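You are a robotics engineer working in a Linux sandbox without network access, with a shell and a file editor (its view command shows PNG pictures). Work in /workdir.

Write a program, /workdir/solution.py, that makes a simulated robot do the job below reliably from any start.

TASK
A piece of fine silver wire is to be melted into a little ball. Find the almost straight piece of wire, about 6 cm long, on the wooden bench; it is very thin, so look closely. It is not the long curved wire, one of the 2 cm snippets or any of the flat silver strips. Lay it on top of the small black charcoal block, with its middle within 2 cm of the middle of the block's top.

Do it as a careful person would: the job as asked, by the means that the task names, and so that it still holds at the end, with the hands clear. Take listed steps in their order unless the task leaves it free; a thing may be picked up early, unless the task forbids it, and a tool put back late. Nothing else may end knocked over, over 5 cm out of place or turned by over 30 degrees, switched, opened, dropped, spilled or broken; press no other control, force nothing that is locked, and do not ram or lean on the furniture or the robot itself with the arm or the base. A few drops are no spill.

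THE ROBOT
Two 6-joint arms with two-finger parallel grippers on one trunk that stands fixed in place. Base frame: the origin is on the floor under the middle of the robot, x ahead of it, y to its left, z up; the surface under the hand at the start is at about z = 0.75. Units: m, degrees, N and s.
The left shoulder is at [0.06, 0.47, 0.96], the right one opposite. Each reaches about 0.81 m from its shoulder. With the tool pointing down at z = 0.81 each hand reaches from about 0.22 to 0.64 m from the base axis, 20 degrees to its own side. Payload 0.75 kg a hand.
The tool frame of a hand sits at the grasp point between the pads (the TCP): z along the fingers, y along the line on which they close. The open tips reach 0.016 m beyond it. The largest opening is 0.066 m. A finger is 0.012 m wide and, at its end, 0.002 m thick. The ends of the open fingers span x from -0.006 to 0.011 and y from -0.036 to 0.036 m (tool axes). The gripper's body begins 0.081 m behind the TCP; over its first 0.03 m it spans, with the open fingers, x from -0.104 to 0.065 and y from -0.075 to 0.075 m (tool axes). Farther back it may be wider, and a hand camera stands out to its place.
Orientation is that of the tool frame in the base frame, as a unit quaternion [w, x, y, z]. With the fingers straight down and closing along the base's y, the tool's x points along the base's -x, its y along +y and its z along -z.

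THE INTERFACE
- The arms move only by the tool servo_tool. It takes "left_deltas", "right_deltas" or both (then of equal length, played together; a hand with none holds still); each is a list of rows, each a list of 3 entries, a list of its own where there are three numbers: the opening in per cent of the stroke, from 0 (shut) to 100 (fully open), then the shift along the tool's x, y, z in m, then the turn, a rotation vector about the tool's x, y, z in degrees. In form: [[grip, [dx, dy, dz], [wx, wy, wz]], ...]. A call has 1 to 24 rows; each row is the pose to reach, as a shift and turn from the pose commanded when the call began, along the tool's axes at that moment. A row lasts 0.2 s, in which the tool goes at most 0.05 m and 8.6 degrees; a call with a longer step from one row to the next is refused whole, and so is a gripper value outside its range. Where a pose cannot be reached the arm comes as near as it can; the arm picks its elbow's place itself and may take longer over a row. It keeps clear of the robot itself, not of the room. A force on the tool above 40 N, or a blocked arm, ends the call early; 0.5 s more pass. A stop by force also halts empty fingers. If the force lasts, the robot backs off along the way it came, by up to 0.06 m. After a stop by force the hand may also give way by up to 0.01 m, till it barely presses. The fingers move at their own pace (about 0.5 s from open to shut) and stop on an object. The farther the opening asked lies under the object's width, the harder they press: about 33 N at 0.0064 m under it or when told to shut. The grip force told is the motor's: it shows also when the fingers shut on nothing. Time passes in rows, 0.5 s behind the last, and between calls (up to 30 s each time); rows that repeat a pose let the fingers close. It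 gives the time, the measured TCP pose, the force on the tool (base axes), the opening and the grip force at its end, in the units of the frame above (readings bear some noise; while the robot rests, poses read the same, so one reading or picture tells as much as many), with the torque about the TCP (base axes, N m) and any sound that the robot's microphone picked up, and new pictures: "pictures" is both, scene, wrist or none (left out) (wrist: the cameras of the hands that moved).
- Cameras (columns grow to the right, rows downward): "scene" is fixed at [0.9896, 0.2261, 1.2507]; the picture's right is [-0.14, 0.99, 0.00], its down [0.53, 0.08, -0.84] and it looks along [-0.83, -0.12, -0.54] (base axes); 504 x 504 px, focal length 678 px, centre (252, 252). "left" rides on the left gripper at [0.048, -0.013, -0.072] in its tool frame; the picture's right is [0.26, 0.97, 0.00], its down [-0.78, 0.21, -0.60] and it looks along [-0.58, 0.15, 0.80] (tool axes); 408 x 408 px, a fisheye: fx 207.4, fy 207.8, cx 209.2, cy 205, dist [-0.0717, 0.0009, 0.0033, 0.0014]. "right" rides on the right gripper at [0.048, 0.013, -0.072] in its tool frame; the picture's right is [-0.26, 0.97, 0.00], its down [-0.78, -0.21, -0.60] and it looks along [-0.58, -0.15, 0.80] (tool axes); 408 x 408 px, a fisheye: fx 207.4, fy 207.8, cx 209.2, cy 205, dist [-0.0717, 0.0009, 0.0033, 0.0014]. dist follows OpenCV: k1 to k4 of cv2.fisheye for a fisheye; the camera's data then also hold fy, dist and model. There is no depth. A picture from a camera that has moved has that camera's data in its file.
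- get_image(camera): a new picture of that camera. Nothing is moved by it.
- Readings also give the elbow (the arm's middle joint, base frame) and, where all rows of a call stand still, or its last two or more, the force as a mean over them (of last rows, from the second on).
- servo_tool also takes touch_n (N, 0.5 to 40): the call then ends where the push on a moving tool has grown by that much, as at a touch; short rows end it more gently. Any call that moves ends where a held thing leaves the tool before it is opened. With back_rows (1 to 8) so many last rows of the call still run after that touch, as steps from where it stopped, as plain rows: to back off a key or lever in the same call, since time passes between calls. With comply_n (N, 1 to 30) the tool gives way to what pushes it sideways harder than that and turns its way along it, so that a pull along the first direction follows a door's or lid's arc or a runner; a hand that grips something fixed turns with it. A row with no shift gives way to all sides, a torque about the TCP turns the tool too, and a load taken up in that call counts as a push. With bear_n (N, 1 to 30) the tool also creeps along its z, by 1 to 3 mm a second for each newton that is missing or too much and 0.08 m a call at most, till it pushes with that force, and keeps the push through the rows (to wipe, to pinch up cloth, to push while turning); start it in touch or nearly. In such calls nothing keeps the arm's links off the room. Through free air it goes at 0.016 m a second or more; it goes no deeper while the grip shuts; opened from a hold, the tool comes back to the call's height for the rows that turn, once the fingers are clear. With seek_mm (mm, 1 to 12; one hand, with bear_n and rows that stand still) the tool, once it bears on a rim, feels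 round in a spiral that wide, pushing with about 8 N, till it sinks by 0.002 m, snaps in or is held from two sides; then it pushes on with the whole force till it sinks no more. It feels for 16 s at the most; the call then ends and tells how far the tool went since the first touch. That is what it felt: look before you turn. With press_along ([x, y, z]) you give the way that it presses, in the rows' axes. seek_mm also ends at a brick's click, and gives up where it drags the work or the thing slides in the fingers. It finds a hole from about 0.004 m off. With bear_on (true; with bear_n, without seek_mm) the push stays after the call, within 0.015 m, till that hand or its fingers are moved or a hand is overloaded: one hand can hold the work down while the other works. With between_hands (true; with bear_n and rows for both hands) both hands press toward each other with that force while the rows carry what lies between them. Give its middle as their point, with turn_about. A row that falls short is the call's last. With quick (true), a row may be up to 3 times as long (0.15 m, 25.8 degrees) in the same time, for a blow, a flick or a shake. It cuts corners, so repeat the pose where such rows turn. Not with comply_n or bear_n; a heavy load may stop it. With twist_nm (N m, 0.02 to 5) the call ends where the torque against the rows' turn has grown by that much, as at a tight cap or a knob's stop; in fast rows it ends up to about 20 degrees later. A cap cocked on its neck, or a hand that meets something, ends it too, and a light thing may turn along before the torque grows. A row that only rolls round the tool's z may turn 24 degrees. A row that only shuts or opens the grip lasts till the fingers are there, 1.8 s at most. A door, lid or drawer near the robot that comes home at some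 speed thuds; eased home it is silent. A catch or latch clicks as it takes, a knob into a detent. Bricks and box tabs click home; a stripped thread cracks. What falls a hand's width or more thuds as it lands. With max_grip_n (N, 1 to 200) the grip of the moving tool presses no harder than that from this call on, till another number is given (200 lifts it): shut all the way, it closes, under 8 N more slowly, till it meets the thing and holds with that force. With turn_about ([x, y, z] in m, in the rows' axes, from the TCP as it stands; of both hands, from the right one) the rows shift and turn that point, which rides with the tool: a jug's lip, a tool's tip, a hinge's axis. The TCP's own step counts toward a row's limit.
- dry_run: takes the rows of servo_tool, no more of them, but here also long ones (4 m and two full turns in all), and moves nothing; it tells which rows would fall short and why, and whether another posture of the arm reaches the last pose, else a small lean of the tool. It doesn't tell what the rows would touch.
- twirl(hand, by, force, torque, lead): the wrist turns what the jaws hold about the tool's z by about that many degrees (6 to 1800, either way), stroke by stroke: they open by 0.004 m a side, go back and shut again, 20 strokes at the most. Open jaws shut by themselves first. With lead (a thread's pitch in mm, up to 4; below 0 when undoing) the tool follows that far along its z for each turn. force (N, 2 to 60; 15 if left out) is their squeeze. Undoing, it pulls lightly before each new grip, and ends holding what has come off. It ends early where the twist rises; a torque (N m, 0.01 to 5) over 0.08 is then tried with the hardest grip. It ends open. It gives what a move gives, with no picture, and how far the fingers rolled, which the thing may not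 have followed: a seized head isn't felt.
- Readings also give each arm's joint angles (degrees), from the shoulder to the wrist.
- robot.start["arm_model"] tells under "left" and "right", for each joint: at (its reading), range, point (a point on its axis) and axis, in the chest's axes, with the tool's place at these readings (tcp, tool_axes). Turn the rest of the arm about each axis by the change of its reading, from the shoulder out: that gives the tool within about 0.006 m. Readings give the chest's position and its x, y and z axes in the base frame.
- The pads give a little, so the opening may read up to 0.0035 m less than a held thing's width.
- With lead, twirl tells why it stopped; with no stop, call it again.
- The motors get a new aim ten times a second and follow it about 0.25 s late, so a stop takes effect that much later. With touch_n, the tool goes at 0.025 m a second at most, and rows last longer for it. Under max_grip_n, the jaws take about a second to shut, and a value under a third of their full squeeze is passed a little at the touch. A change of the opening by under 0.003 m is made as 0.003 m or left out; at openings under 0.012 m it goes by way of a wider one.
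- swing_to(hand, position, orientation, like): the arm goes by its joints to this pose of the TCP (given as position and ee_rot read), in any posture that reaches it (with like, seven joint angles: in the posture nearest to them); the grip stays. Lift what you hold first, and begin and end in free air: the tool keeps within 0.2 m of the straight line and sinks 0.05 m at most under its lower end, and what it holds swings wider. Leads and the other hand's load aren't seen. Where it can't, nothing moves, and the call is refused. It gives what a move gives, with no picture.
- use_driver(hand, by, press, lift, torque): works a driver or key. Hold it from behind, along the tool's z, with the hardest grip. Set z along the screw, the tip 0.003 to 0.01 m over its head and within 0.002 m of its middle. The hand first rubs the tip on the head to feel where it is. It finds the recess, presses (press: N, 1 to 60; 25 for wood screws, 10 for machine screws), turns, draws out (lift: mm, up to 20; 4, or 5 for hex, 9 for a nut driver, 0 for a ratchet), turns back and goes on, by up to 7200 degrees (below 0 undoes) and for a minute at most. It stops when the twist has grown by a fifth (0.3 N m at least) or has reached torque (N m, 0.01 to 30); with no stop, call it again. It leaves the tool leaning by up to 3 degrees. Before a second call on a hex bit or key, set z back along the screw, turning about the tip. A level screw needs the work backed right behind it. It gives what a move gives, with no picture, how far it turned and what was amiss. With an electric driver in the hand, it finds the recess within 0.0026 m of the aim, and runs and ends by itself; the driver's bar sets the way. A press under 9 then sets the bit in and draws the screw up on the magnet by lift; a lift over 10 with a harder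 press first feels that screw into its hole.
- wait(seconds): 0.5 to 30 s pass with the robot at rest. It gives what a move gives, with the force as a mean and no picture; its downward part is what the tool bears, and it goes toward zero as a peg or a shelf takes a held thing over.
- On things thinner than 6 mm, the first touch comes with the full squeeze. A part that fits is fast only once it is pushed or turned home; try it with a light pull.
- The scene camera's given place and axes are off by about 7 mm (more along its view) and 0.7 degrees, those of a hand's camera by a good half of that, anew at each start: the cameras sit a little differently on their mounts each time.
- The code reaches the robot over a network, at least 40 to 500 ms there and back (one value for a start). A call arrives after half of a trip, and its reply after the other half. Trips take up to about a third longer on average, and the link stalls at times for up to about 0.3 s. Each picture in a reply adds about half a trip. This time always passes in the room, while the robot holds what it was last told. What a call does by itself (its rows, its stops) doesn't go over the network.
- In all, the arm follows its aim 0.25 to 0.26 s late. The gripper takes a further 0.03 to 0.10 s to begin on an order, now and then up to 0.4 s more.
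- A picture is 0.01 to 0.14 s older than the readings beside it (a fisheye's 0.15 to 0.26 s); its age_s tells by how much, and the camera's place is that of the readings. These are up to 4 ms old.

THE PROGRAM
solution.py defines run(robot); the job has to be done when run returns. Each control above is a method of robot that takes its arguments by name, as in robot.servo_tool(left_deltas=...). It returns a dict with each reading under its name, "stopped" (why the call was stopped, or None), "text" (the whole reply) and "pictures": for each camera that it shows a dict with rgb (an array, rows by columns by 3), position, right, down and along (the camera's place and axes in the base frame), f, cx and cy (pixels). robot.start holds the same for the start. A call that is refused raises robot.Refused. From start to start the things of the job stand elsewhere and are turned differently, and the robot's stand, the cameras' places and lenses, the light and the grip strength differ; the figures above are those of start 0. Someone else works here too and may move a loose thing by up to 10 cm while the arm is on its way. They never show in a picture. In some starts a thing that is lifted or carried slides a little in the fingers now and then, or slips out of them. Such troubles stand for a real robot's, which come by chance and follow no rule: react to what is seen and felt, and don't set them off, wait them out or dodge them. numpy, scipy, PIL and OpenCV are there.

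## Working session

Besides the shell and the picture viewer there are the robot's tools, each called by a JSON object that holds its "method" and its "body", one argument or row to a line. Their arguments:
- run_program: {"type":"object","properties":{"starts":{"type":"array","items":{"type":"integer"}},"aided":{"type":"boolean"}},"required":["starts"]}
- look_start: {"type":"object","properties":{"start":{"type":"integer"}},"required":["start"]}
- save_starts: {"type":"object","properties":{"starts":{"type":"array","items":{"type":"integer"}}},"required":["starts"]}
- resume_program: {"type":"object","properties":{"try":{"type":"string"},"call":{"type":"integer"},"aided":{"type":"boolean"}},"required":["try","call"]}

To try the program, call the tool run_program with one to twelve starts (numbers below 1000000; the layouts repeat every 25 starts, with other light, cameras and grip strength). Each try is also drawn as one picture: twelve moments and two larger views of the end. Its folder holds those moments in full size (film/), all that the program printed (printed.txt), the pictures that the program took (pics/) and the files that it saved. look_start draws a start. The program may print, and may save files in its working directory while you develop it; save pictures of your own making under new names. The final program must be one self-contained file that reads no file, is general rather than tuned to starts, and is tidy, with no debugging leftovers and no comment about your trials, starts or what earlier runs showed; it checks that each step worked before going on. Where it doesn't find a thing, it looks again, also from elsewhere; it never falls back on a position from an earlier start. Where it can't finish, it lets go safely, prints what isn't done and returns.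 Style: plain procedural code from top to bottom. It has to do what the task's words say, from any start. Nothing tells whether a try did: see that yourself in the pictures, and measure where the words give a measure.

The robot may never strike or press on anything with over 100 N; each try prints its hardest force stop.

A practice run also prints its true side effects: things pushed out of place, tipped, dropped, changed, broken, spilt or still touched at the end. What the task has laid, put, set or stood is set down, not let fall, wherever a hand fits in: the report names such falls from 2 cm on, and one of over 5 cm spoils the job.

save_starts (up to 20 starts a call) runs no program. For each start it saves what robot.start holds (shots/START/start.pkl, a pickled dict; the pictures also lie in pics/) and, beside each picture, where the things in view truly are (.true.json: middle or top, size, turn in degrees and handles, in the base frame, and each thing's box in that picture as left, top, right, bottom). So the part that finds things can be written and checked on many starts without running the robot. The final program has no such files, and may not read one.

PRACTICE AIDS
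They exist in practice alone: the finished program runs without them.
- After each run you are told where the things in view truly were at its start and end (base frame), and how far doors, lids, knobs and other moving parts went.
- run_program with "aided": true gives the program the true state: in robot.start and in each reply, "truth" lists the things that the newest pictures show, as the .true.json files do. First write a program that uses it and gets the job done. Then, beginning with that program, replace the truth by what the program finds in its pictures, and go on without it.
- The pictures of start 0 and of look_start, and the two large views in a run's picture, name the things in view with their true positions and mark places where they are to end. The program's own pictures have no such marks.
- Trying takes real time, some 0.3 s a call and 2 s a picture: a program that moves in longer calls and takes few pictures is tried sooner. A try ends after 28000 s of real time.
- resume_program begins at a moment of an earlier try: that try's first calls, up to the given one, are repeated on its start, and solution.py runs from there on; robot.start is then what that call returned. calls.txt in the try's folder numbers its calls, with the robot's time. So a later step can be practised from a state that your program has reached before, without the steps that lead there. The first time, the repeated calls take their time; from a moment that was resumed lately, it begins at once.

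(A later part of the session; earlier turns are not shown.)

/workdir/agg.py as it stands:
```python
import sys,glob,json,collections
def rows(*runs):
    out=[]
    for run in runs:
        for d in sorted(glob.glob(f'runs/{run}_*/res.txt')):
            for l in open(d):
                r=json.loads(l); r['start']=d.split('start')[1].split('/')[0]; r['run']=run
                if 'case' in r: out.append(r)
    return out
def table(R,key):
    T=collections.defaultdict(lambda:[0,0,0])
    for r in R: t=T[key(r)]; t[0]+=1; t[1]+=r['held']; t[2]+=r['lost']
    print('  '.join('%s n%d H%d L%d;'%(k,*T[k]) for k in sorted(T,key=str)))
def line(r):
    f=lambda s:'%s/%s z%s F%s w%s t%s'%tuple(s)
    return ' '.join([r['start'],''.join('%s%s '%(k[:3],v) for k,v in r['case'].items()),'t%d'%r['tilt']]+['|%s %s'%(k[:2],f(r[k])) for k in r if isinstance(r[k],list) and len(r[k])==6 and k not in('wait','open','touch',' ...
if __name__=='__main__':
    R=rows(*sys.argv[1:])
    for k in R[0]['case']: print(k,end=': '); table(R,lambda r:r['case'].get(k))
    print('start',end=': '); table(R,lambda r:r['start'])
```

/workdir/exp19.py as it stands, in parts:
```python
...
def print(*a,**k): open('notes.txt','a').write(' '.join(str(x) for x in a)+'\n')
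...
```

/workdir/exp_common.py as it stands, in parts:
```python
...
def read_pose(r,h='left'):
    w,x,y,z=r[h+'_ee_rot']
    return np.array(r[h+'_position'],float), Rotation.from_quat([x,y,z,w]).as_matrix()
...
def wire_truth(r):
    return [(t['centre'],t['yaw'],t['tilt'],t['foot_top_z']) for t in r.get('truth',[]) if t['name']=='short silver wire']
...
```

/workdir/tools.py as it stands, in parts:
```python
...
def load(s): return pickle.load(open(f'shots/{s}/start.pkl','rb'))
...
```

```bash
cd /workdir; cat > t_scan4.py <<'E'
exec(open('vis.py').read()); exec(open('exp_common.py').read())
for d,i in (('019_start27',19),('019_start27',36),('019_start3',21),('019_start53',20),('019_start57',18),('020_start27',57),('020_start28',17),('020_start3',62)):
    L=pickle.load(open('runs/'+d+'/log.pkl','rb')); s=d+' '
    for q in L[i-3:i+4]:
        w=wire_truth(q)
        if 'left_position' in q: s+='| %.1f g%.1f z%.1f %s '%(q['clock'],q['left_finger_gap']*1000,q['left_position'][2]*1000-750,('%d,%d,%d y%d t%d'%(*np.round(np.array(w[0][0])*1000),w[0][1],w[0][2])) if w else None)
    print(s)
E
python3 t_scan4.py
```

```text
019_start27 | 28.6 g0.2 z19.1 351,118,752 y-76 t66 | 29.9 g0.2 z19.2 351,118,752 y-76 t66 | 31.0 g0.0 z19.6 351,119,752 y-75 t69 | 32.8 g0.0 z41.4 351,119,752 y-77 t63 | 33.9 g40.0 z42.4 352,120,750 y-89 t0 | 35.2 g40.0 z77.8 352,120,750 y-89 t0 | 36.4 g40.0 z73.8 352,120,750 y-89 t0 
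019_start27 | 51.5 g0.2 z19.3 348,118,754 y-69 t71 | 52.9 g0.0 z19.4 348,118,754 y-70 t69 | 54.3 g0.0 z19.7 348,118,754 y-68 t73 | 56.0 g0.0 z40.0 347,121,752 y-72 t63 | 57.3 g40.0 z42.7 348,121,750 y-84 t0 | 58.7 g40.0 z79.2 348,121,750 y-84 t0 | 59.8 g40.0 z71.8 348,121,750 y-84 t0 
019_start3 | 34.4 g0.6 z16.4 344,-6,751 y-90 t20 | 35.7 g0.6 z16.4 344,-6,751 y-90 t20 | 37.0 g0.2 z16.9 343,-6,752 y-87 t40 | 38.7 g0.2 z32.0 342,-5,752 y-80 t63 | 39.8 g40.1 z34.5 343,-4,750 y-92 t0 | 41.3 g40.1 z75.2 343,-4,750 y-92 t0 | 42.4 g40.1 z70.8 343,-4,750 y-92 t0 
019_start53 | 32.2 g0.7 z16.3 347,-6,751 y-89 t20 | 33.5 g0.7 z16.3 347,-6,751 y-89 t20 | 34.5 g0.2 z16.9 346,-6,752 y-78 t65 | 36.2 g0.2 z35.2 346,-5,752 y-78 t62 | 37.3 g39.2 z36.6 347,-5,750 y-90 t0 | 38.5 g39.2 z73.5 347,-5,750 y-90 t0 | 39.6 g39.2 z73.8 347,-5,750 y-90 t0 
019_start57 | 29.1 g1.4 z14.6 336,200,750 y-89 t0 | 30.6 g1.4 z14.6 336,200,750 y-89 t0 | 31.9 g0.5 z15.0 335,200,751 y-89 t20 | 33.7 g0.2 z41.8 334,201,752 y-77 t62 | 35.0 g39.1 z43.0 335,202,750 y-89 t0 | 36.5 g39.1 z74.5 335,202,750 y-89 t0 | 37.8 g39.1 z68.2 335,202,750 y-89 t0 
020_start27 | 82.5 g0.7 z18.6 356,117,752 y-87 t20 | 84.6 g0.7 z18.9 355,117,751 y-86 t21 | 85.9 g0.7 z19.1 353,117,752 y-73 t68 | 87.7 g0.2 z39.0 353,117,752 y-75 t63 | 88.8 g39.1 z41.4 354,118,750 y-86 t0 | 90.1 g39.1 z79.9 354,118,750 y-86 t0 | 91.2 g39.1 z71.4 354,118,750 y-86 t0 
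020_start28 | 27.9 g0.6 z18.3 346,-6,751 y-90 t18 | 29.1 g0.6 z18.3 346,-6,751 y-90 t18 | 30.3 g0.0 z18.2 344,-7,752 y-78 t68 | 31.9 g0.0 z46.5 344,-7,752 y-80 t62 | 32.9 g40.0 z46.5 346,-6,750 y-91 t0 | 34.1 g40.0 z71.2 346,-6,750 y-91 t0 | 35.0 g40.0 z70.0 346,-6,750 y-91 t0 
020_start3 | 97.8 g0.4 z18.1 336,-11,750 y-39 t179 | 99.2 g0.4 z18.1 336,-11,750 y-39 t179 | 100.3 g0.2 z18.3 337,-10,752 y-56 t112 | 102.0 g0.2 z45.2 337,-10,752 y-54 t118 | 103.5 g40.1 z45.9 335,-10,750 y-43 t180 | 104.7 g40.1 z49.5 335,-10,750 y-43 t180 | 105.6 g40.1 z50.4 335,-10,750 y-43 t180 
```

```bash
cd /workdir; grep -c HELD runs/01[5-9]*/res.txt runs/01[3-9]*/printed.txt | grep -v ':0'; cat runs/019_start7/res.txt | cut -c1-290; cat runs/019_start57/res.txt | cut -c1-290
```

```text
runs/019_start35/res.txt:1
runs/019_start7/res.txt:2
runs/019_start8/res.txt:1
runs/019_start82/res.txt:3
runs/013_start7/printed.txt:1
runs/016_start28/printed.txt:1
runs/016_start32/printed.txt:3
# look survey 328 343 shift [10.5 10.1  1.8] twist [ 0.7  2.4 -0.1] tip [0.4299 0.0595 0.9299]
flat 1 {'along': 0, 'press': 1, 'force': 2} 8.0/0.6 z14.9 F8 w0 t0 | off -0.7 0.5 rot -0.3 0.0 | SHUT 0.7/1.5 z15.1 F7 w3 t20 | 0.7/1.9 z15.1 F7 w3 t20 | 0.7/1.3 z15.1 F-6 w3 t20 | UP 0.7/1.5 z44.4 F-8 w33 t19 HELD
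flat 1 {'along': -14, 'press': 4, 'force': 6} 9.0/0.7 z14.9 F10 w0 t0 | off -0.0 -0.2 rot -0.1 0.0 | SHUT 0.0/25.6 z15.6 F12 w0 t1 | 0.0/25.9 z15.6 F12 w0 t1 | 0.0/25.6 z15.6 F-4 w0 t0 | UP 0.0/25.6 z42.0 F-10 w0 t0 
flat 1 {'along': 14, 'press': 4, 'force': 6} 8.0/0.1 z15.0 F10 w0 t0 | off 3.0 0.2 rot 0.1 -0.5 | SHUT 0.2/0.7 z15.3 F11 w0 t1 | 0.2/0.5 z15.4 F11 w0 t1 | 0.0/0.1 z18.6 F0 w0 t0 | UP 0.0/0.1 z40.2 F-11 w0 t0 
flat 1 {'along': 0, 'press': 1, 'force': 2} 8.0/0.1 z14.9 F8 w0 t0 | off 0.5 -0.1 rot 0.1 0.0 | SHUT 0.2/0.0 z15.6 F8 w0 t2 | 0.2/0.0 z15.6 F9 w0 t3 | 0.2/0.0 z15.7 F-4 w2 t65 | UP 0.2/0.1 z44.4 F-10 w2 t47 
flat 1 {'along': 0, 'press': 1, 'force': 6} 8.5/0.1 z15.0 F9 w0 t0 | off -1.4 -0.3 rot -0.3 0.1 | SHUT 0.0/31.0 z15.0 F8 w0 t0 | 0.0/31.7 z15.0 F7 w3 t20 | 0.0/32.0 z15.0 F-6 w3 t19 | UP 0.0/32.4 z45.0 F-9 w33 t19 HELD
flat 1 {'along': 7, 'press': 4, 'force': 6} 8.3/0.4 z14.6 F11 w0 t0 | off 1.1 -0.0 rot -0.2 0.0 | SHUT 0.7/1.1 z14.8 F13 w-31 t3 | 0.7/1.6 z14.8 F12 w-31 t3 | 0.5/0.0 z14.9 F-3 w-31 t3 | UP 0.5/0.1 z41.9 F-10 w-31 t3 
no wire {'score': 0.22301962971687317, 'at': array([0.3654551 , 0.22622598, 0.75      ]), 'heading': np.float64(-72.5), 'side': -1, 'on': 0.3180038630962372, 'beyond': 0.09026303887367249}
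# look survey 307 338 shift [ 6.  15.4 -2.8] twist [1.3 2.  0.6] tip [0.4282 0.0659 0.9258]
flat 1 {'along': 0, 'press': 4, 'force': 6} 8.2/0.3 z14.9 F14 w0 t0 | off -1.1 0.3 rot 0.2 0.3 | SHUT 1.4/4.1 z14.6 F15 w0 t0 | 1.4/4.3 z14.6 F15 w0 t0 | 0.5/1.3 z15.0 F1 w1 t20 | UP 0.2/0.1 z41.8 F-9 w2 t62 
flat 1 {'along': -14, 'press': 4, 'force': 6} 8.4/0.1 z14.8 F15 w0 t0 | off -0.8 -0.0 rot 0.2 -0.1 | SHUT 2.4/5.4 z14.8 F14 w0 t0 | 2.2/4.3 z14.8 F14 w0 t0 | 0.0/25.5 z20.0 F3 w0 t0 | UP 0.0/25.5 z41.5 F-11 w0 t0 
flat 1 {'along': -14, 'press': 1, 'force': 2} 8.2/0.4 z15.2 F6 w0 t0 | off 2.0 0.7 rot 0.2 -0.4 | SHUT 0.7/1.0 z15.0 F4 w1 t24 | 0.7/1.0 z15.0 F6 w1 t24 | 0.5/0.4 z15.8 F-7 w2 t67 | UP 0.5/0.0 z45.8 F-10 w0 t0 
flat 1 {'along': 0, 'press': 4, 'force': 2} 8.9/0.1 z14.8 F13 w0 t0 | off -2.2 -0.2 rot 0.0 0.4 | SHUT 2.9/3.7 z14.8 F17 w0 t0 | 2.9/3.5 z14.8 F16 w0 t0 | 0.0/26.0 z15.6 F-1 w0 t2 | UP 0.0/26.2 z40.5 F-10 w0 t0 
flat 1 {'along': 0, 'press': 4, 'force': 6} 7.9/0.0 z14.9 F13 w0 t0 | off -0.9 -0.3 rot -0.1 0.1 | SHUT 1.7/4.9 z14.9 F13 w0 t0 | 1.4/4.9 z14.9 F13 w0 t0 | 0.2/0.5 z15.4 F-0 w2 t67 | UP 0.0/0.0 z40.5 F-9 w0 t0 
flat 1 {'along': 7, 'press': 1, 'force': 6} 8.2/1.1 z14.9 F9 w0 t0 | off -0.1 0.2 rot 0.0 0.4 | SHUT 0.5/1.0 z15.1 F7 w1 t20 | 0.5/0.4 z15.1 F7 w1 t19 | 0.2/0.1 z15.7 F-4 w0 t0 | UP 0.2/0.0 z45.0 F-9 w0 t0 
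flat 1 {'along': 7, 'press': 1, 'force': 2} 8.6/0.3 z15.1 F9 w0 t0 | off 2.7 1.3 rot 0.2 -0.4 | SHUT 1.9/1.7 z14.8 F9 w0 t0 | 1.9/1.4 z14.8 F9 w0 t0 | 0.0/26.2 z15.9 F-2 w0 t0 | UP 0.0/26.0 z44.0 F-9 w0 t0 
flat 1 {'along': -7, 'press': 4, 'force': 2} 7.9/0.1 z14.9 F15 w0 t0 | off 1.1 0.7 rot 0.1 -0.2 | SHUT 0.2/0.9 z15.5 F14 w0 t1 | 0.2/0.8 z15.6 F14 w0 t1 | 0.0/0.0 z15.7 F-3 w0 t1 | UP 0.0/0.1 z42.4 F-9 w0 t0 
flat 1 {'along': 14, 'press': 1, 'force': 6} 7.9/0.0 z14.7 F8 w0 t0 | off -1.6 -1.5 rot -0.2 0.2 | SHUT 0.5/1.5 z15.5 F9 w0 t2 | 0.5/1.2 z15.5 F7 w0 t2 | 0.0/0.5 z15.7 F-3 w0 t0 | UP 0.0/0.0 z44.1 F-10 w0 t0 
flat 1 {'along': 0, 'press': 4, 'force': 2} 7.7/0.1 z14.9 F12 w0 t0 | off 0.2 0.4 rot -0.2 0.1 | SHUT 0.0/1.1 z15.5 F12 w0 t1 | 0.0/0.9 z15.5 F12 w0 t1 | 0.0/0.1 z15.9 F-4 w0 t0 | UP 0.0/0.0 z43.6 F-9 w0 t0 
```

```bash
cd /workdir; cat runs/019_start82/res.txt | cut -c1-290; echo; cat runs/019_start35/res.txt | cut -c1-290; echo; cat runs/016_start32/printed.txt | cut -c1-250; cat runs/016_start28/printed.txt | cut -c1-250
```

```text
# look survey 231 308 shift [-4.4 10.3  8.7] twist [1.3 2.9 0.1] tip [0.4171 0.0562 0.9409]
flat 1 {'along': 0, 'press': 4, 'force': 2} 8.3/0.9 z15.0 F10 w0 t0 | off 1.0 1.3 rot 0.3 -0.3 | SHUT 0.7/0.4 z15.0 F9 w1 t22 | 0.7/0.6 z15.0 F9 w1 t22 | 0.5/0.3 z15.6 F-4 w0 t1 | UP 0.5/0.0 z43.7 F-9 w0 t0 
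flat 1 {'along': 7, 'press': 1, 'force': 6} 7.0/0.3 z15.0 F10 w0 t0 | off 2.1 0.1 rot 0.1 -0.2 | SHUT 0.2/6.6 z15.0 F9 w7 t20 | 0.2/6.0 z15.0 F9 w7 t20 | 0.2/6.2 z15.4 F-5 w7 t19 | UP 0.2/6.3 z43.5 F-11 w35 t19 HELD
flat 1 {'along': -21, 'press': 4, 'force': 2} 8.5/0.0 z15.1 F8 w0 t0 | off 0.2 1.1 rot 0.1 -0.1 | SHUT 0.0/25.3 z15.1 F6 w0 t0 | 0.0/25.8 z15.1 F6 w0 t0 | 0.0/25.9 z15.1 F-7 w0 t0 | UP 0.0/25.8 z45.1 F-9 w0 t0 
flat -1 {'along': 14, 'press': 1, 'force': 6} 8.3/0.5 z14.9 F9 w0 t0 | off 0.9 -0.1 rot 0.2 -0.2 | SHUT 0.0/25.6 z15.6 F10 w1 t7 | 0.0/25.9 z15.5 F10 w1 t4 | 0.0/26.0 z15.7 F-4 w0 t0 | UP 0.0/26.3 z44.8 F-9 w0 t0 
flat -1 {'along': 21, 'press': 4, 'force': 2} 8.6/2.5 z14.9 F12 w0 t0 | off 0.0 -0.7 rot 0.1 0.0 | SHUT 8.8/3.0 z14.8 F13 w0 t0 | 8.8/3.2 z14.8 F13 w0 t0 | 0.7/0.2 z15.3 F-0 w0 t0 | UP 0.7/0.1 z43.7 F-10 w0 t0 
flat -1 {'along': 7, 'press': 1, 'force': 2} 7.4/0.2 z14.9 F8 w0 t0 | off 0.1 -0.2 rot 0.1 0.2 | SHUT 0.4/5.6 z14.9 F6 w0 t0 | 0.4/5.1 z14.9 F6 w0 t0 | 0.4/4.9 z15.0 F-7 w3 t19 | UP 0.4/5.1 z44.3 F-9 w32 t20 HELD
flat -1 {'along': 14, 'press': 1, 'force': 2} 7.0/0.2 z15.1 F8 w0 t0 | off 1.2 0.8 rot -0.0 -0.1 | SHUT 0.4/7.6 z15.1 F8 w3 t24 | 0.4/7.9 z15.1 F8 w3 t24 | 0.4/7.5 z14.9 F-6 w3 t26 | UP 0.4/7.8 z43.7 F-9 w32 t26 HELD

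# look survey 203 316 shift [-13.   -0.5  12.3] twist [ 0.4 -2.6  3.7] tip [0.4074 0.0493 0.9402]
# STOPPED stopped in row 1 (left hand): the force on the tool passed its limit a
flat -1 {'along': 0, 'press': 1, 'force': 6} 7.7/0.1 z17.3 F8 w0 t0 | off 0.4 -0.2 rot 0.0 0.2 | SHUT 0.0/1.7 z18.0 F3 w0 t0 | 0.0/0.8 z18.1 F1 w0 t0 | 0.0/0.0 z18.3 F-7 w0 t0 | UP 0.0/0.0 z47.2 F-10 w0 t0 
flat -1 {'along': 14, 'press': 1, 'force': 6} 7.7/0.0 z17.2 F8 w0 t0 | off 1.7 0.1 rot -0.0 -0.1 | SHUT 0.0/0.7 z17.9 F8 w0 t0 | 0.0/0.7 z18.0 F7 w0 t0 | 0.0/0.1 z18.1 F-3 w0 t0 | UP 0.0/0.0 z37.9 F-9 w0 t0 
flat -1 {'along': -14, 'press': 4, 'force': 6} 7.9/0.0 z17.3 F9 w0 t0 | off 1.5 -0.8 rot 0.1 -0.5 | SHUT 0.2/0.8 z17.8 F9 w0 t0 | 0.2/1.0 z17.9 F9 w0 t0 | 0.0/0.0 z18.0 F1 w0 t0 | UP 0.0/0.0 z36.9 F-8 w0 t0 
# STOPPED stopped in row 2 (left hand): the held thing left the tool; the comman
flat 1 {'along': -7, 'press': 1, 'force': 2} 7.9/0.0 z17.0 F7 w0 t0 | off -0.2 -0.9 rot 0.0 -0.1 | SHUT 0.5/2.3 z16.9 F8 w1 t23 | 0.5/2.3 z16.9 F8 w1 t22 | 0.0/0.1 z17.7 F2 w1 t3 | UP 0.0/0.1 z38.7 F-9 w0 t0 
flat 1 {'along': 0, 'press': 1, 'force': 6} 7.9/0.0 z17.3 F7 w0 t0 | off -0.4 -1.2 rot -0.2 0.3 | SHUT 0.5/1.9 z17.0 F8 w0 t0 | 0.5/2.5 z17.0 F7 w0 t0 | 0.5/2.4 z17.4 F-3 w4 t24 | UP 0.5/2.5 z37.9 F-10 w24 t24 HELD
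flat 1 {'along': 0, 'press': 4, 'force': 2} 8.4/0.1 z17.0 F10 w0 t0 | off 0.9 0.2 rot 0.2 -0.3 | SHUT 1.7/2.8 z17.1 F9 w0 t0 | 1.4/2.0 z17.1 F8 w0 t0 | 0.7/0.1 z17.3 F-0 w-110 t178 | UP 0.7/0.1 z35.4 F-8 w-750 t0 LOST
gone [([0.39, 0.125, 0.0], -52.0, 0, [0.0, 0.001])]

look survey 270 338 shift [16.3 24.5 -6.2] twist [1.3 2.  0. ] tip [0.4354 0.078  0.927 ]
[12, 6, 1] 7.9/ 0.0 z14.7 Fz  9 w0 t0 | off 0.1 h -1.9 | SHUT 0.6/ 1.5 z14.8 Fz  6 w1 t20 | 0.4/ 1.6 z14.9 Fz -0 w4 t20 | 0.6/ 1.2 z19.5 Fz-10 w8 t20 | UP 0.6/ 1.4 z48.0 Fz-10 w37 t19 HELD
[12, 6, 3, 0.003] 9.7/ 0.8 z15.0 Fz  9 w0 t180 | 9.7/ 0.1 z15.1 Fz  1 w0 t180 | off -0.6 h -1.2 | SHUT 0.0/20.1 z15.5 Fz  6 w2 t110 | 0.0/20.0 z15.6 Fz -8 w2 t117 | 0.0/20.2 z23.2 Fz-10 w0 t180 | UP 0.0/20.2 z51.6 Fz -9 w0 t180 
[12, 6, 1, 0.012] 9.7/ 0.6 z15.1 Fz  8 w0 t180 | off 1.7 h -1.5 | SHUT 0.0/11.7 z15.3 Fz 11 w1 t176 | 0.0/11.8 z16.0 Fz -3 w0 t180 | 0.0/11.5 z20.5 Fz-10 w0 t180 | UP 0.0/12.2 z48.2 Fz -9 w0 t180 
[12, 6, 1] 8.3/ 0.0 z15.0 Fz  8 w0 t180 | off 0.5 h -1.9 | SHUT 0.9/ 0.7 z14.8 Fz 11 w0 t180 | 0.8/ 0.0 z15.1 Fz  0 w1 t161 | 0.6/ 0.0 z20.2 Fz-10 w0 t180 | UP 0.6/ 0.0 z48.9 Fz-10 w0 t180 HELD
[12, 6, 3, 0.003] 8.7/ 0.5 z14.9 Fz 10 w0 t180 | 8.3/ 0.0 z15.0 Fz  1 w0 t180 | off 0.4 h -1.8 | SHUT 0.8/ 0.0 z15.3 Fz  2 w2 t112 | 0.8/ 0.1 z15.9 Fz -9 w2 t116 | 0.8/ 0.0 z24.0 Fz-10 w0 t180 | UP 0.8/ 0.0 z53.0 Fz-10 w0 t180 HELD
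[12, 6, 1, 0.012] 9.2/ 0.0 z14.9 Fz  7 w0 t180 | off -0.8 h -1.8 | SHUT 0.0/22.2 z15.4 Fz  9 w1 t177 | 0.0/21.9 z15.7 Fz -6 w0 t180 | 0.0/21.8 z20.7 Fz -9 w0 t180 | UP 0.0/21.6 z48.6 Fz-10 w0 t180 
STOPPED stopped in row 2 (left hand): the held thing left the tool; the comman
[12, 6, 1] 7.8/ 0.0 z14.8 Fz  8 w0 t180 | off -0.5 h -1.6 | SHUT 0.6/ 2.9 z14.8 Fz  6 w1 t160 | 0.0/ 0.0 z15.9 Fz  1 w0 t180 | 0.0/ 0.1 z17.3 Fz-10 w0 t180 | UP 0.0/ 0.1 z45.2 Fz-10 w0 t180 
[12, 6, 3, 0.003] 8.4/ 1.0 z14.9 Fz  9 w0 t180 | 8.3/ 0.4 z15.0 Fz  2 w0 t180 | off 0.7 h -1.6 | SHUT 0.0/21.7 z15.8 Fz  3 w2 t110 | 0.0/22.1 z15.7 Fz -8 w0 t180 | 0.0/22.0 z24.5 Fz-10 w0 t180 | UP 0.0/21.8 z53.9 Fz-10 w0 t180 
[12, 6, 1, 0.012] 9.7/ 0.4 z14.9 Fz 10 w0 t180 | off 1.2 h -1.8 | SHUT 0.0/15.5 z14.9 Fz  8 w-706 t78 | 0.0/15.4 z15.1 Fz -3 w-750 t0 | 0.0/15.9 z19.0 Fz-10 w-750 t0 | UP 0.0/15.4 z47.9 Fz-11 w-750 t0 
scene []
look survey 414 441 shift [-6.5  1.8  1.8] twist [-0.9  0.4  0.4] tip [0.4135 0.0555 0.9331]
[12, 6, 1] 8.1/ 0.1 z16.0 Fz  7 w0 t0 | off 1.3 h 1.1 | SHUT 0.0/26.3 z16.0 Fz  5 w6 t20 | 0.0/26.6 z16.2 Fz -1 w6 t20 | 0.0/26.8 z17.3 Fz -4 w7 t19 | UP 0.0/26.4 z41.0 Fz -8 w31 t19 HELD
[12, 6, 3, 0.003] 9.5/ 0.5 z16.2 Fz  8 w0 t0 | 9.5/ 0.0 z16.3 Fz  3 w0 t0 | off 0.7 h 1.5 | SHUT 0.0/20.7 z17.0 Fz  4 w0 t0 | 0.0/21.1 z17.1 Fz -1 w0 t0 | 0.0/20.7 z18.2 Fz -5 w0 t0 | UP 0.0/21.0 z42.5 Fz -8 w0 t0 
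  settle 6 [-0.3  0.1 -2.9] [0.1 0.1 0. ]
[12, 6, 1, 0.012] 9.8/ 0.0 z16.3 Fz  7 w0 t0 | off 0.3 h 1.3 | SHUT 0.0/18.1 z16.9 Fz  4 w0 t1 | 0.0/17.2 z17.1 Fz  1 w0 t0 | 0.0/17.9 z17.4 Fz -4 w0 t0 | UP 0.0/17.9 z38.1 Fz -8 w0 t0 
[12, 6, 1] 7.6/ 0.0 z16.1 Fz  7 w0 t0 | off -0.1 h 1.3 | SHUT 0.0/ 0.9 z16.1 Fz  6 w-706 t9 | 0.0/ 0.1 z16.3 Fz -1 w-750 t0 | 0.0/ 0.0 z16.5 Fz -5 w-750 t0 | UP 0.0/ 0.0 z40.1 Fz -8 w-750 t0 
no wire {'score': 0.180594339966774, 'at': array([0.43133402, 0.02189946, 0.75      ]), 'heading': np.float64(-68.5), 'side': -1, 'on': 0.2946704626083374, 'beyond': 0.0008887350559234619}
```

```bash
cd /workdir; cat > t_scan5.py <<'E'
exec(open('vis.py').read()); exec(open('exp_common.py').read())
import glob
for d in sorted(glob.glob('runs/021_start*')+glob.glob('runs/027*')+glob.glob('runs/02[345]*')):
    L=[r for r in pickle.load(open(d+'/log.pkl','rb')) if 'left_position' in r]
    A=[];B=[]
    for a,b in zip(L,L[1:]):
        if min(a['left_contact_force'][2],b['left_contact_force'][2])>5.5 and max(a['left_position'][2],b['left_position'][2])<0.771 and min(a['left_finger_gap'],b['left_finger_gap'])>0.0015:
            (p0,R0),(p,R)=read_pose(a),read_pose(b)
            dp=(p+R@[0.005,0,0.015]-p0-R0@[0.005,0,0.015])*1000
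            if abs(dp[2])<1: A.append([dp[0],dp[1],b['left_contact_force'][2]-a['left_contact_force'][2]]); B.append(dp[2])
    if len(A)>5:
        A=np.array(A);B=np.array(B)
        x=least_squares(lambda x:(A@x-B)/0.1,[0,0,0],loss='soft_l1'); cov=np.linalg.inv(A.T@A)*np.mean((A@x.x-B)**2)
        print(d,len(A),'slope x,y',np.round(x.x[:2],3),'sink per 10N',round(-10*x.x[2],3),'+-',round(10*cov[2,2]**.5,3),'maxdF',A[:,2].max())
E
python3 t_scan5.py; python3 -c "
from agg import *
for r in rows('021'): print(line(r)[:230])
"
```

```text
runs/021_start2 9 slope x,y [-0.103  0.442] sink per 10N 0.051 +- 0.037 maxdF 11.700000000000001
runs/021_start27 6 slope x,y [-0.238  0.249] sink per 10N 0.087 +- 0.039 maxdF 9.3
runs/021_start28 6 slope x,y [0.117 0.431] sink per 10N 0.234 +- 0.064 maxdF 9.600000000000001
runs/023_start7 14 slope x,y [ 0.012 -0.001] sink per 10N 0.202 +- 0.094 maxdF 4.600000000000001
runs/024_start3 23 slope x,y [-0.011  0.045] sink per 10N -0.066 +- 0.234 maxdF 1.5
runs/024_start7 26 slope x,y [0.048 0.014] sink per 10N 0.358 +- 0.091 maxdF 4.0
runs/025_start2 42 slope x,y [ 0.03  -0.056] sink per 10N -0.053 +- 0.231 maxdF 2.999999999999999
runs/025_start7 11 slope x,y [ 0.032 -0.007] sink per 10N -0.001 +- 0.411 maxdF 3.5999999999999996
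runs/027_start28 10 slope x,y [0.007 0.176] sink per 10N 0.037 +- 0.052 maxdF 6.200000000000001
runs/027_start3 25 slope x,y [0.777 0.662] sink per 10N -0.015 +- 0.075 maxdF 8.8
runs/027_start8 26 slope x,y [ 0.153 -0.204] sink per 10N 0.168 +- 0.083 maxdF 8.5
2 pre2 pre26 for6 rol6 lea0  t0 |pr 1.6/0.2 z21.2 F2 w0 t0 |sh 0.0/25.6 z21.8 F1 w0 t0 |ea 0.0/26.1 z21.9 F4 w0 t0 |li 0.0/26.1 z22.0 F-3 w0 t0 |up 0.0/25.6 z43.4 F-9 w0 t0 
2 pre8 pre1 for6 rol-6 lea0  t0 |sh 0.3/1.3 z17.4 F9 w0 t1 |li 0.3/0.7 z17.5 F-2 w0 t1 |up 0.0/0.0 z37.1 F-9 w0 t0 
2 pre4 pre16 for6 rol0 lea0  t0 |pr 3.2/0.1 z18.8 F20 w0 t0 |sh 0.0/23.7 z19.2 F16 w1 t5 |ea 0.0/23.1 z19.3 F7 w1 t5 |li 0.0/23.4 z19.9 F-3 w0 t0 |up 0.0/23.5 z39.5 F-10 w0 t0 
2 pre8 pre1 for6 rol0 lea0  t0 |sh 0.0/0.6 z19.6 F9 w0 t3 |li 0.0/0.0 z19.7 F-2 w1 t4 |up 0.0/0.1 z38.3 F-9 w0 t0 
2 pre4 pre16 for6 rol-6 lea0  t0 |pr 4.2/0.8 z17.1 F21 w0 t0 |sh 0.0/17.9 z16.8 F17 w-745 t80 |ea 0.0/17.9 z16.9 F6 w-750 t180 |li 0.0/17.7 z17.1 F0 w-750 t180 |up 0.0/18.2 z35.8 F-10 w-750 t180 LOST
27 pre8 pre1 for6 rol0 lea4  t0 |sh 0.5/0.3 z18.6 F6 w2 t64 |li 0.2/0.0 z18.8 F-2 w0 t0 |up 0.2/0.1 z37.7 F-9 w0 t0 
27 pre4 pre26 for6 rol6 lea4  t0 |pr 3.7/0.1 z21.1 F4 w1 t7 |sh 0.0/15.8 z21.1 F0 w0 t180 |ea 0.0/15.7 z21.0 F4 w0 t180 |li 0.0/15.9 z21.4 F-4 w0 t180 |up 0.0/15.5 z43.7 F-9 w0 t180 
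27 pre6 pre1 for6 rol6 lea0  t180 |sh 0.0/7.1 z17.1 F8 w0 t179 |li 0.0/4.6 z17.3 F-3 w0 t180 |up 0.0/4.9 z35.9 F-9 w0 t180 
27 pre2 pre26 for6 rol-6 lea0  t180 |pr 0.0/0.0 z20.9 F2 w0 t180 |sh 0.0/0.2 z21.0 F2 w0 t180 |ea 0.0/0.0 z21.0 F8 w0 t180 |li 0.2/0.0 z21.0 F-4 w0 t180 |up 0.2/0.1 z42.9 F-9 w0 t180 
27 pre2 pre16 for6 rol-6 lea0  t180 |pr 2.8/1.7 z21.1 F22 w1 t175 |sh 0.0/20.0 z21.5 F18 w2 t67 |ea 0.0/19.9 z21.6 F6 w2 t68 |li 0.0/20.2 z21.9 F-1 w2 t66 |up 0.0/20.1 z39.3 F-9 w2 t62 
27 pre4 pre16 for6 rol0 lea0  t0 |pr 5.5/2.4 z18.4 F18 w0 t0 |sh 0.0/8.6 z19.1 F17 w0 t2 |ea 0.0/8.0 z19.3 F5 w0 t0 |li 0.0/7.3 z19.5 F-2 w0 t0 |up 0.0/8.2 z37.4 F-9 w0 t0 
27 pre6 pre6 for6 rol6 lea4  t0 |pr 5.3/0.2 z21.6 F10 w0 t0 |sh 0.0/8.1 z21.2 F10 w23273 t154 |ea 0.0/7.9 z21.2 F9 w16295 t159 |li 0.0/8.1 z21.7 F-3 w6828 t107 |up 0.0/7.7 z40.6 F-10 w-749 t134 LOST
28 pre4 pre26 for6 rol-6 lea4  t0 |pr 3.6/0.1 z17.0 F2 w0 t0 |sh 0.0/17.7 z17.3 F1 w2 t116 |ea 0.0/17.8 z17.5 F5 w2 t115 |li 0.0/17.1 z17.7 F-2 w2 t116 |up 0.0/17.6 z33.0 F-8 w0 t180 
28 pre2 pre26 for6 rol-6 lea0  t180 |pr 1.7/0.5 z16.1 F2 w0 t179 |sh 0.0/20.9 z16.6 F0 w0 t180 |ea 0.0/21.1 z16.6 F4 w0 t180 |li 0.0/20.8 z16.8 F-1 w0 t180 |up 0.0/21.4 z31.9 F-8 w0 t180 
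28 pre8 pre1 for6 rol0 lea0  t180 |sh 0.0/20.9 z16.8 F7 w1 t176 |li 0.0/21.6 z16.7 F-1 w0 t180 |up 0.0/21.3 z27.3 F-8 w0 t180 
28 pre6 pre12 for6 rol-6 lea4  t180 |pr 5.3/0.1 z16.6 F16 w0 t180 |sh 0.0/8.6 z16.3 F15 w-719 t129 |ea 0.0/8.8 z16.4 F6 w-750 t180 |li 0.0/8.6 z16.4 F-2 w-750 t180 |up 0.0/9.6 z31.3 F-9 w-750 t180 LOST
3 pre8 pre1 for6 rol6 lea0  t0 |sh 0.0/0.6 z16.2 F6 w-196 t48 |li 0.0/0.0 z16.3 F-1 w-196 t48 |up 0.0/0.0 z28.9 F-8 w-196 t48 LOST
32 pre4 pre26 for6 rol-6 lea0  t0 |pr 4.3/0.9 z15.6 F5 w0 t0 |sh 0.0/14.2 z16.1 F3 w-661 t94 |ea 0.0/14.7 z15.8 F4 w-750 t180 |li 0.0/14.0 z15.6 F-8 w-750 t180 |up 0.0/13.9 z41.9 F-10 w-750 t180 LOST
38 pre2 pre16 for6 rol6 lea0  t0 |pr 0.6/0.1 z15.6 F20 w0 t0 |sh 0.6/0.1 z15.6 F20 w0 t0 |ea 0.0/23.1 z16.0 F4 w0 t0 |li 0.0/23.1 z16.1 F0 w0 t0 |up 0.0/22.2 z32.9 F-7 w0 t0 
38 pre6 pre12 for6 rol-6 lea0  t0 |pr 6.1/0.4 z16.6 F16 w0 t0 |sh 0.0/4.1 z16.0 F15 w-750 t0 |ea 0.0/4.4 z16.1 F5 w-750 t0 |li 0.0/4.6 z16.4 F0 w-750 t0 |up 0.0/4.3 z32.5 F-8 w-750 t0 LOST
7 pre4 pre16 for6 rol-6 lea0  t0 |pr 3.9/0.3 z15.4 F22 w0 t0 |sh 0.0/19.0 z15.3 F20 w-213 t113 |ea 0.0/19.2 z15.5 F3 w-750 t0 |li 0.0/19.2 z15.4 F-7 w-750 t0 |up 0.0/19.1 z41.4 F-10 w-750 t0 LOST
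8 pre6 pre1 for6 rol6 lea4  t0 |sh 0.0/9.1 z15.0 F7 w0 t0 |li 0.0/9.0 z14.9 F0 w0 t0 |up 0.0/8.3 z27.2 F-8 w0 t0 
8 pre4 pre26 for6 rol-6 lea4  t0 |pr 4.4/0.0 z15.7 F0 w0 t0 |sh 0.0/16.9 z15.8 F0 w-740 t75 |ea 0.0/17.0 z16.0 F4 w-750 t180 |li 0.0/16.8 z15.7 F-2 w-750 t180 |up 0.0/17.1 z32.8 F-8 w-750 t180 LOST
```

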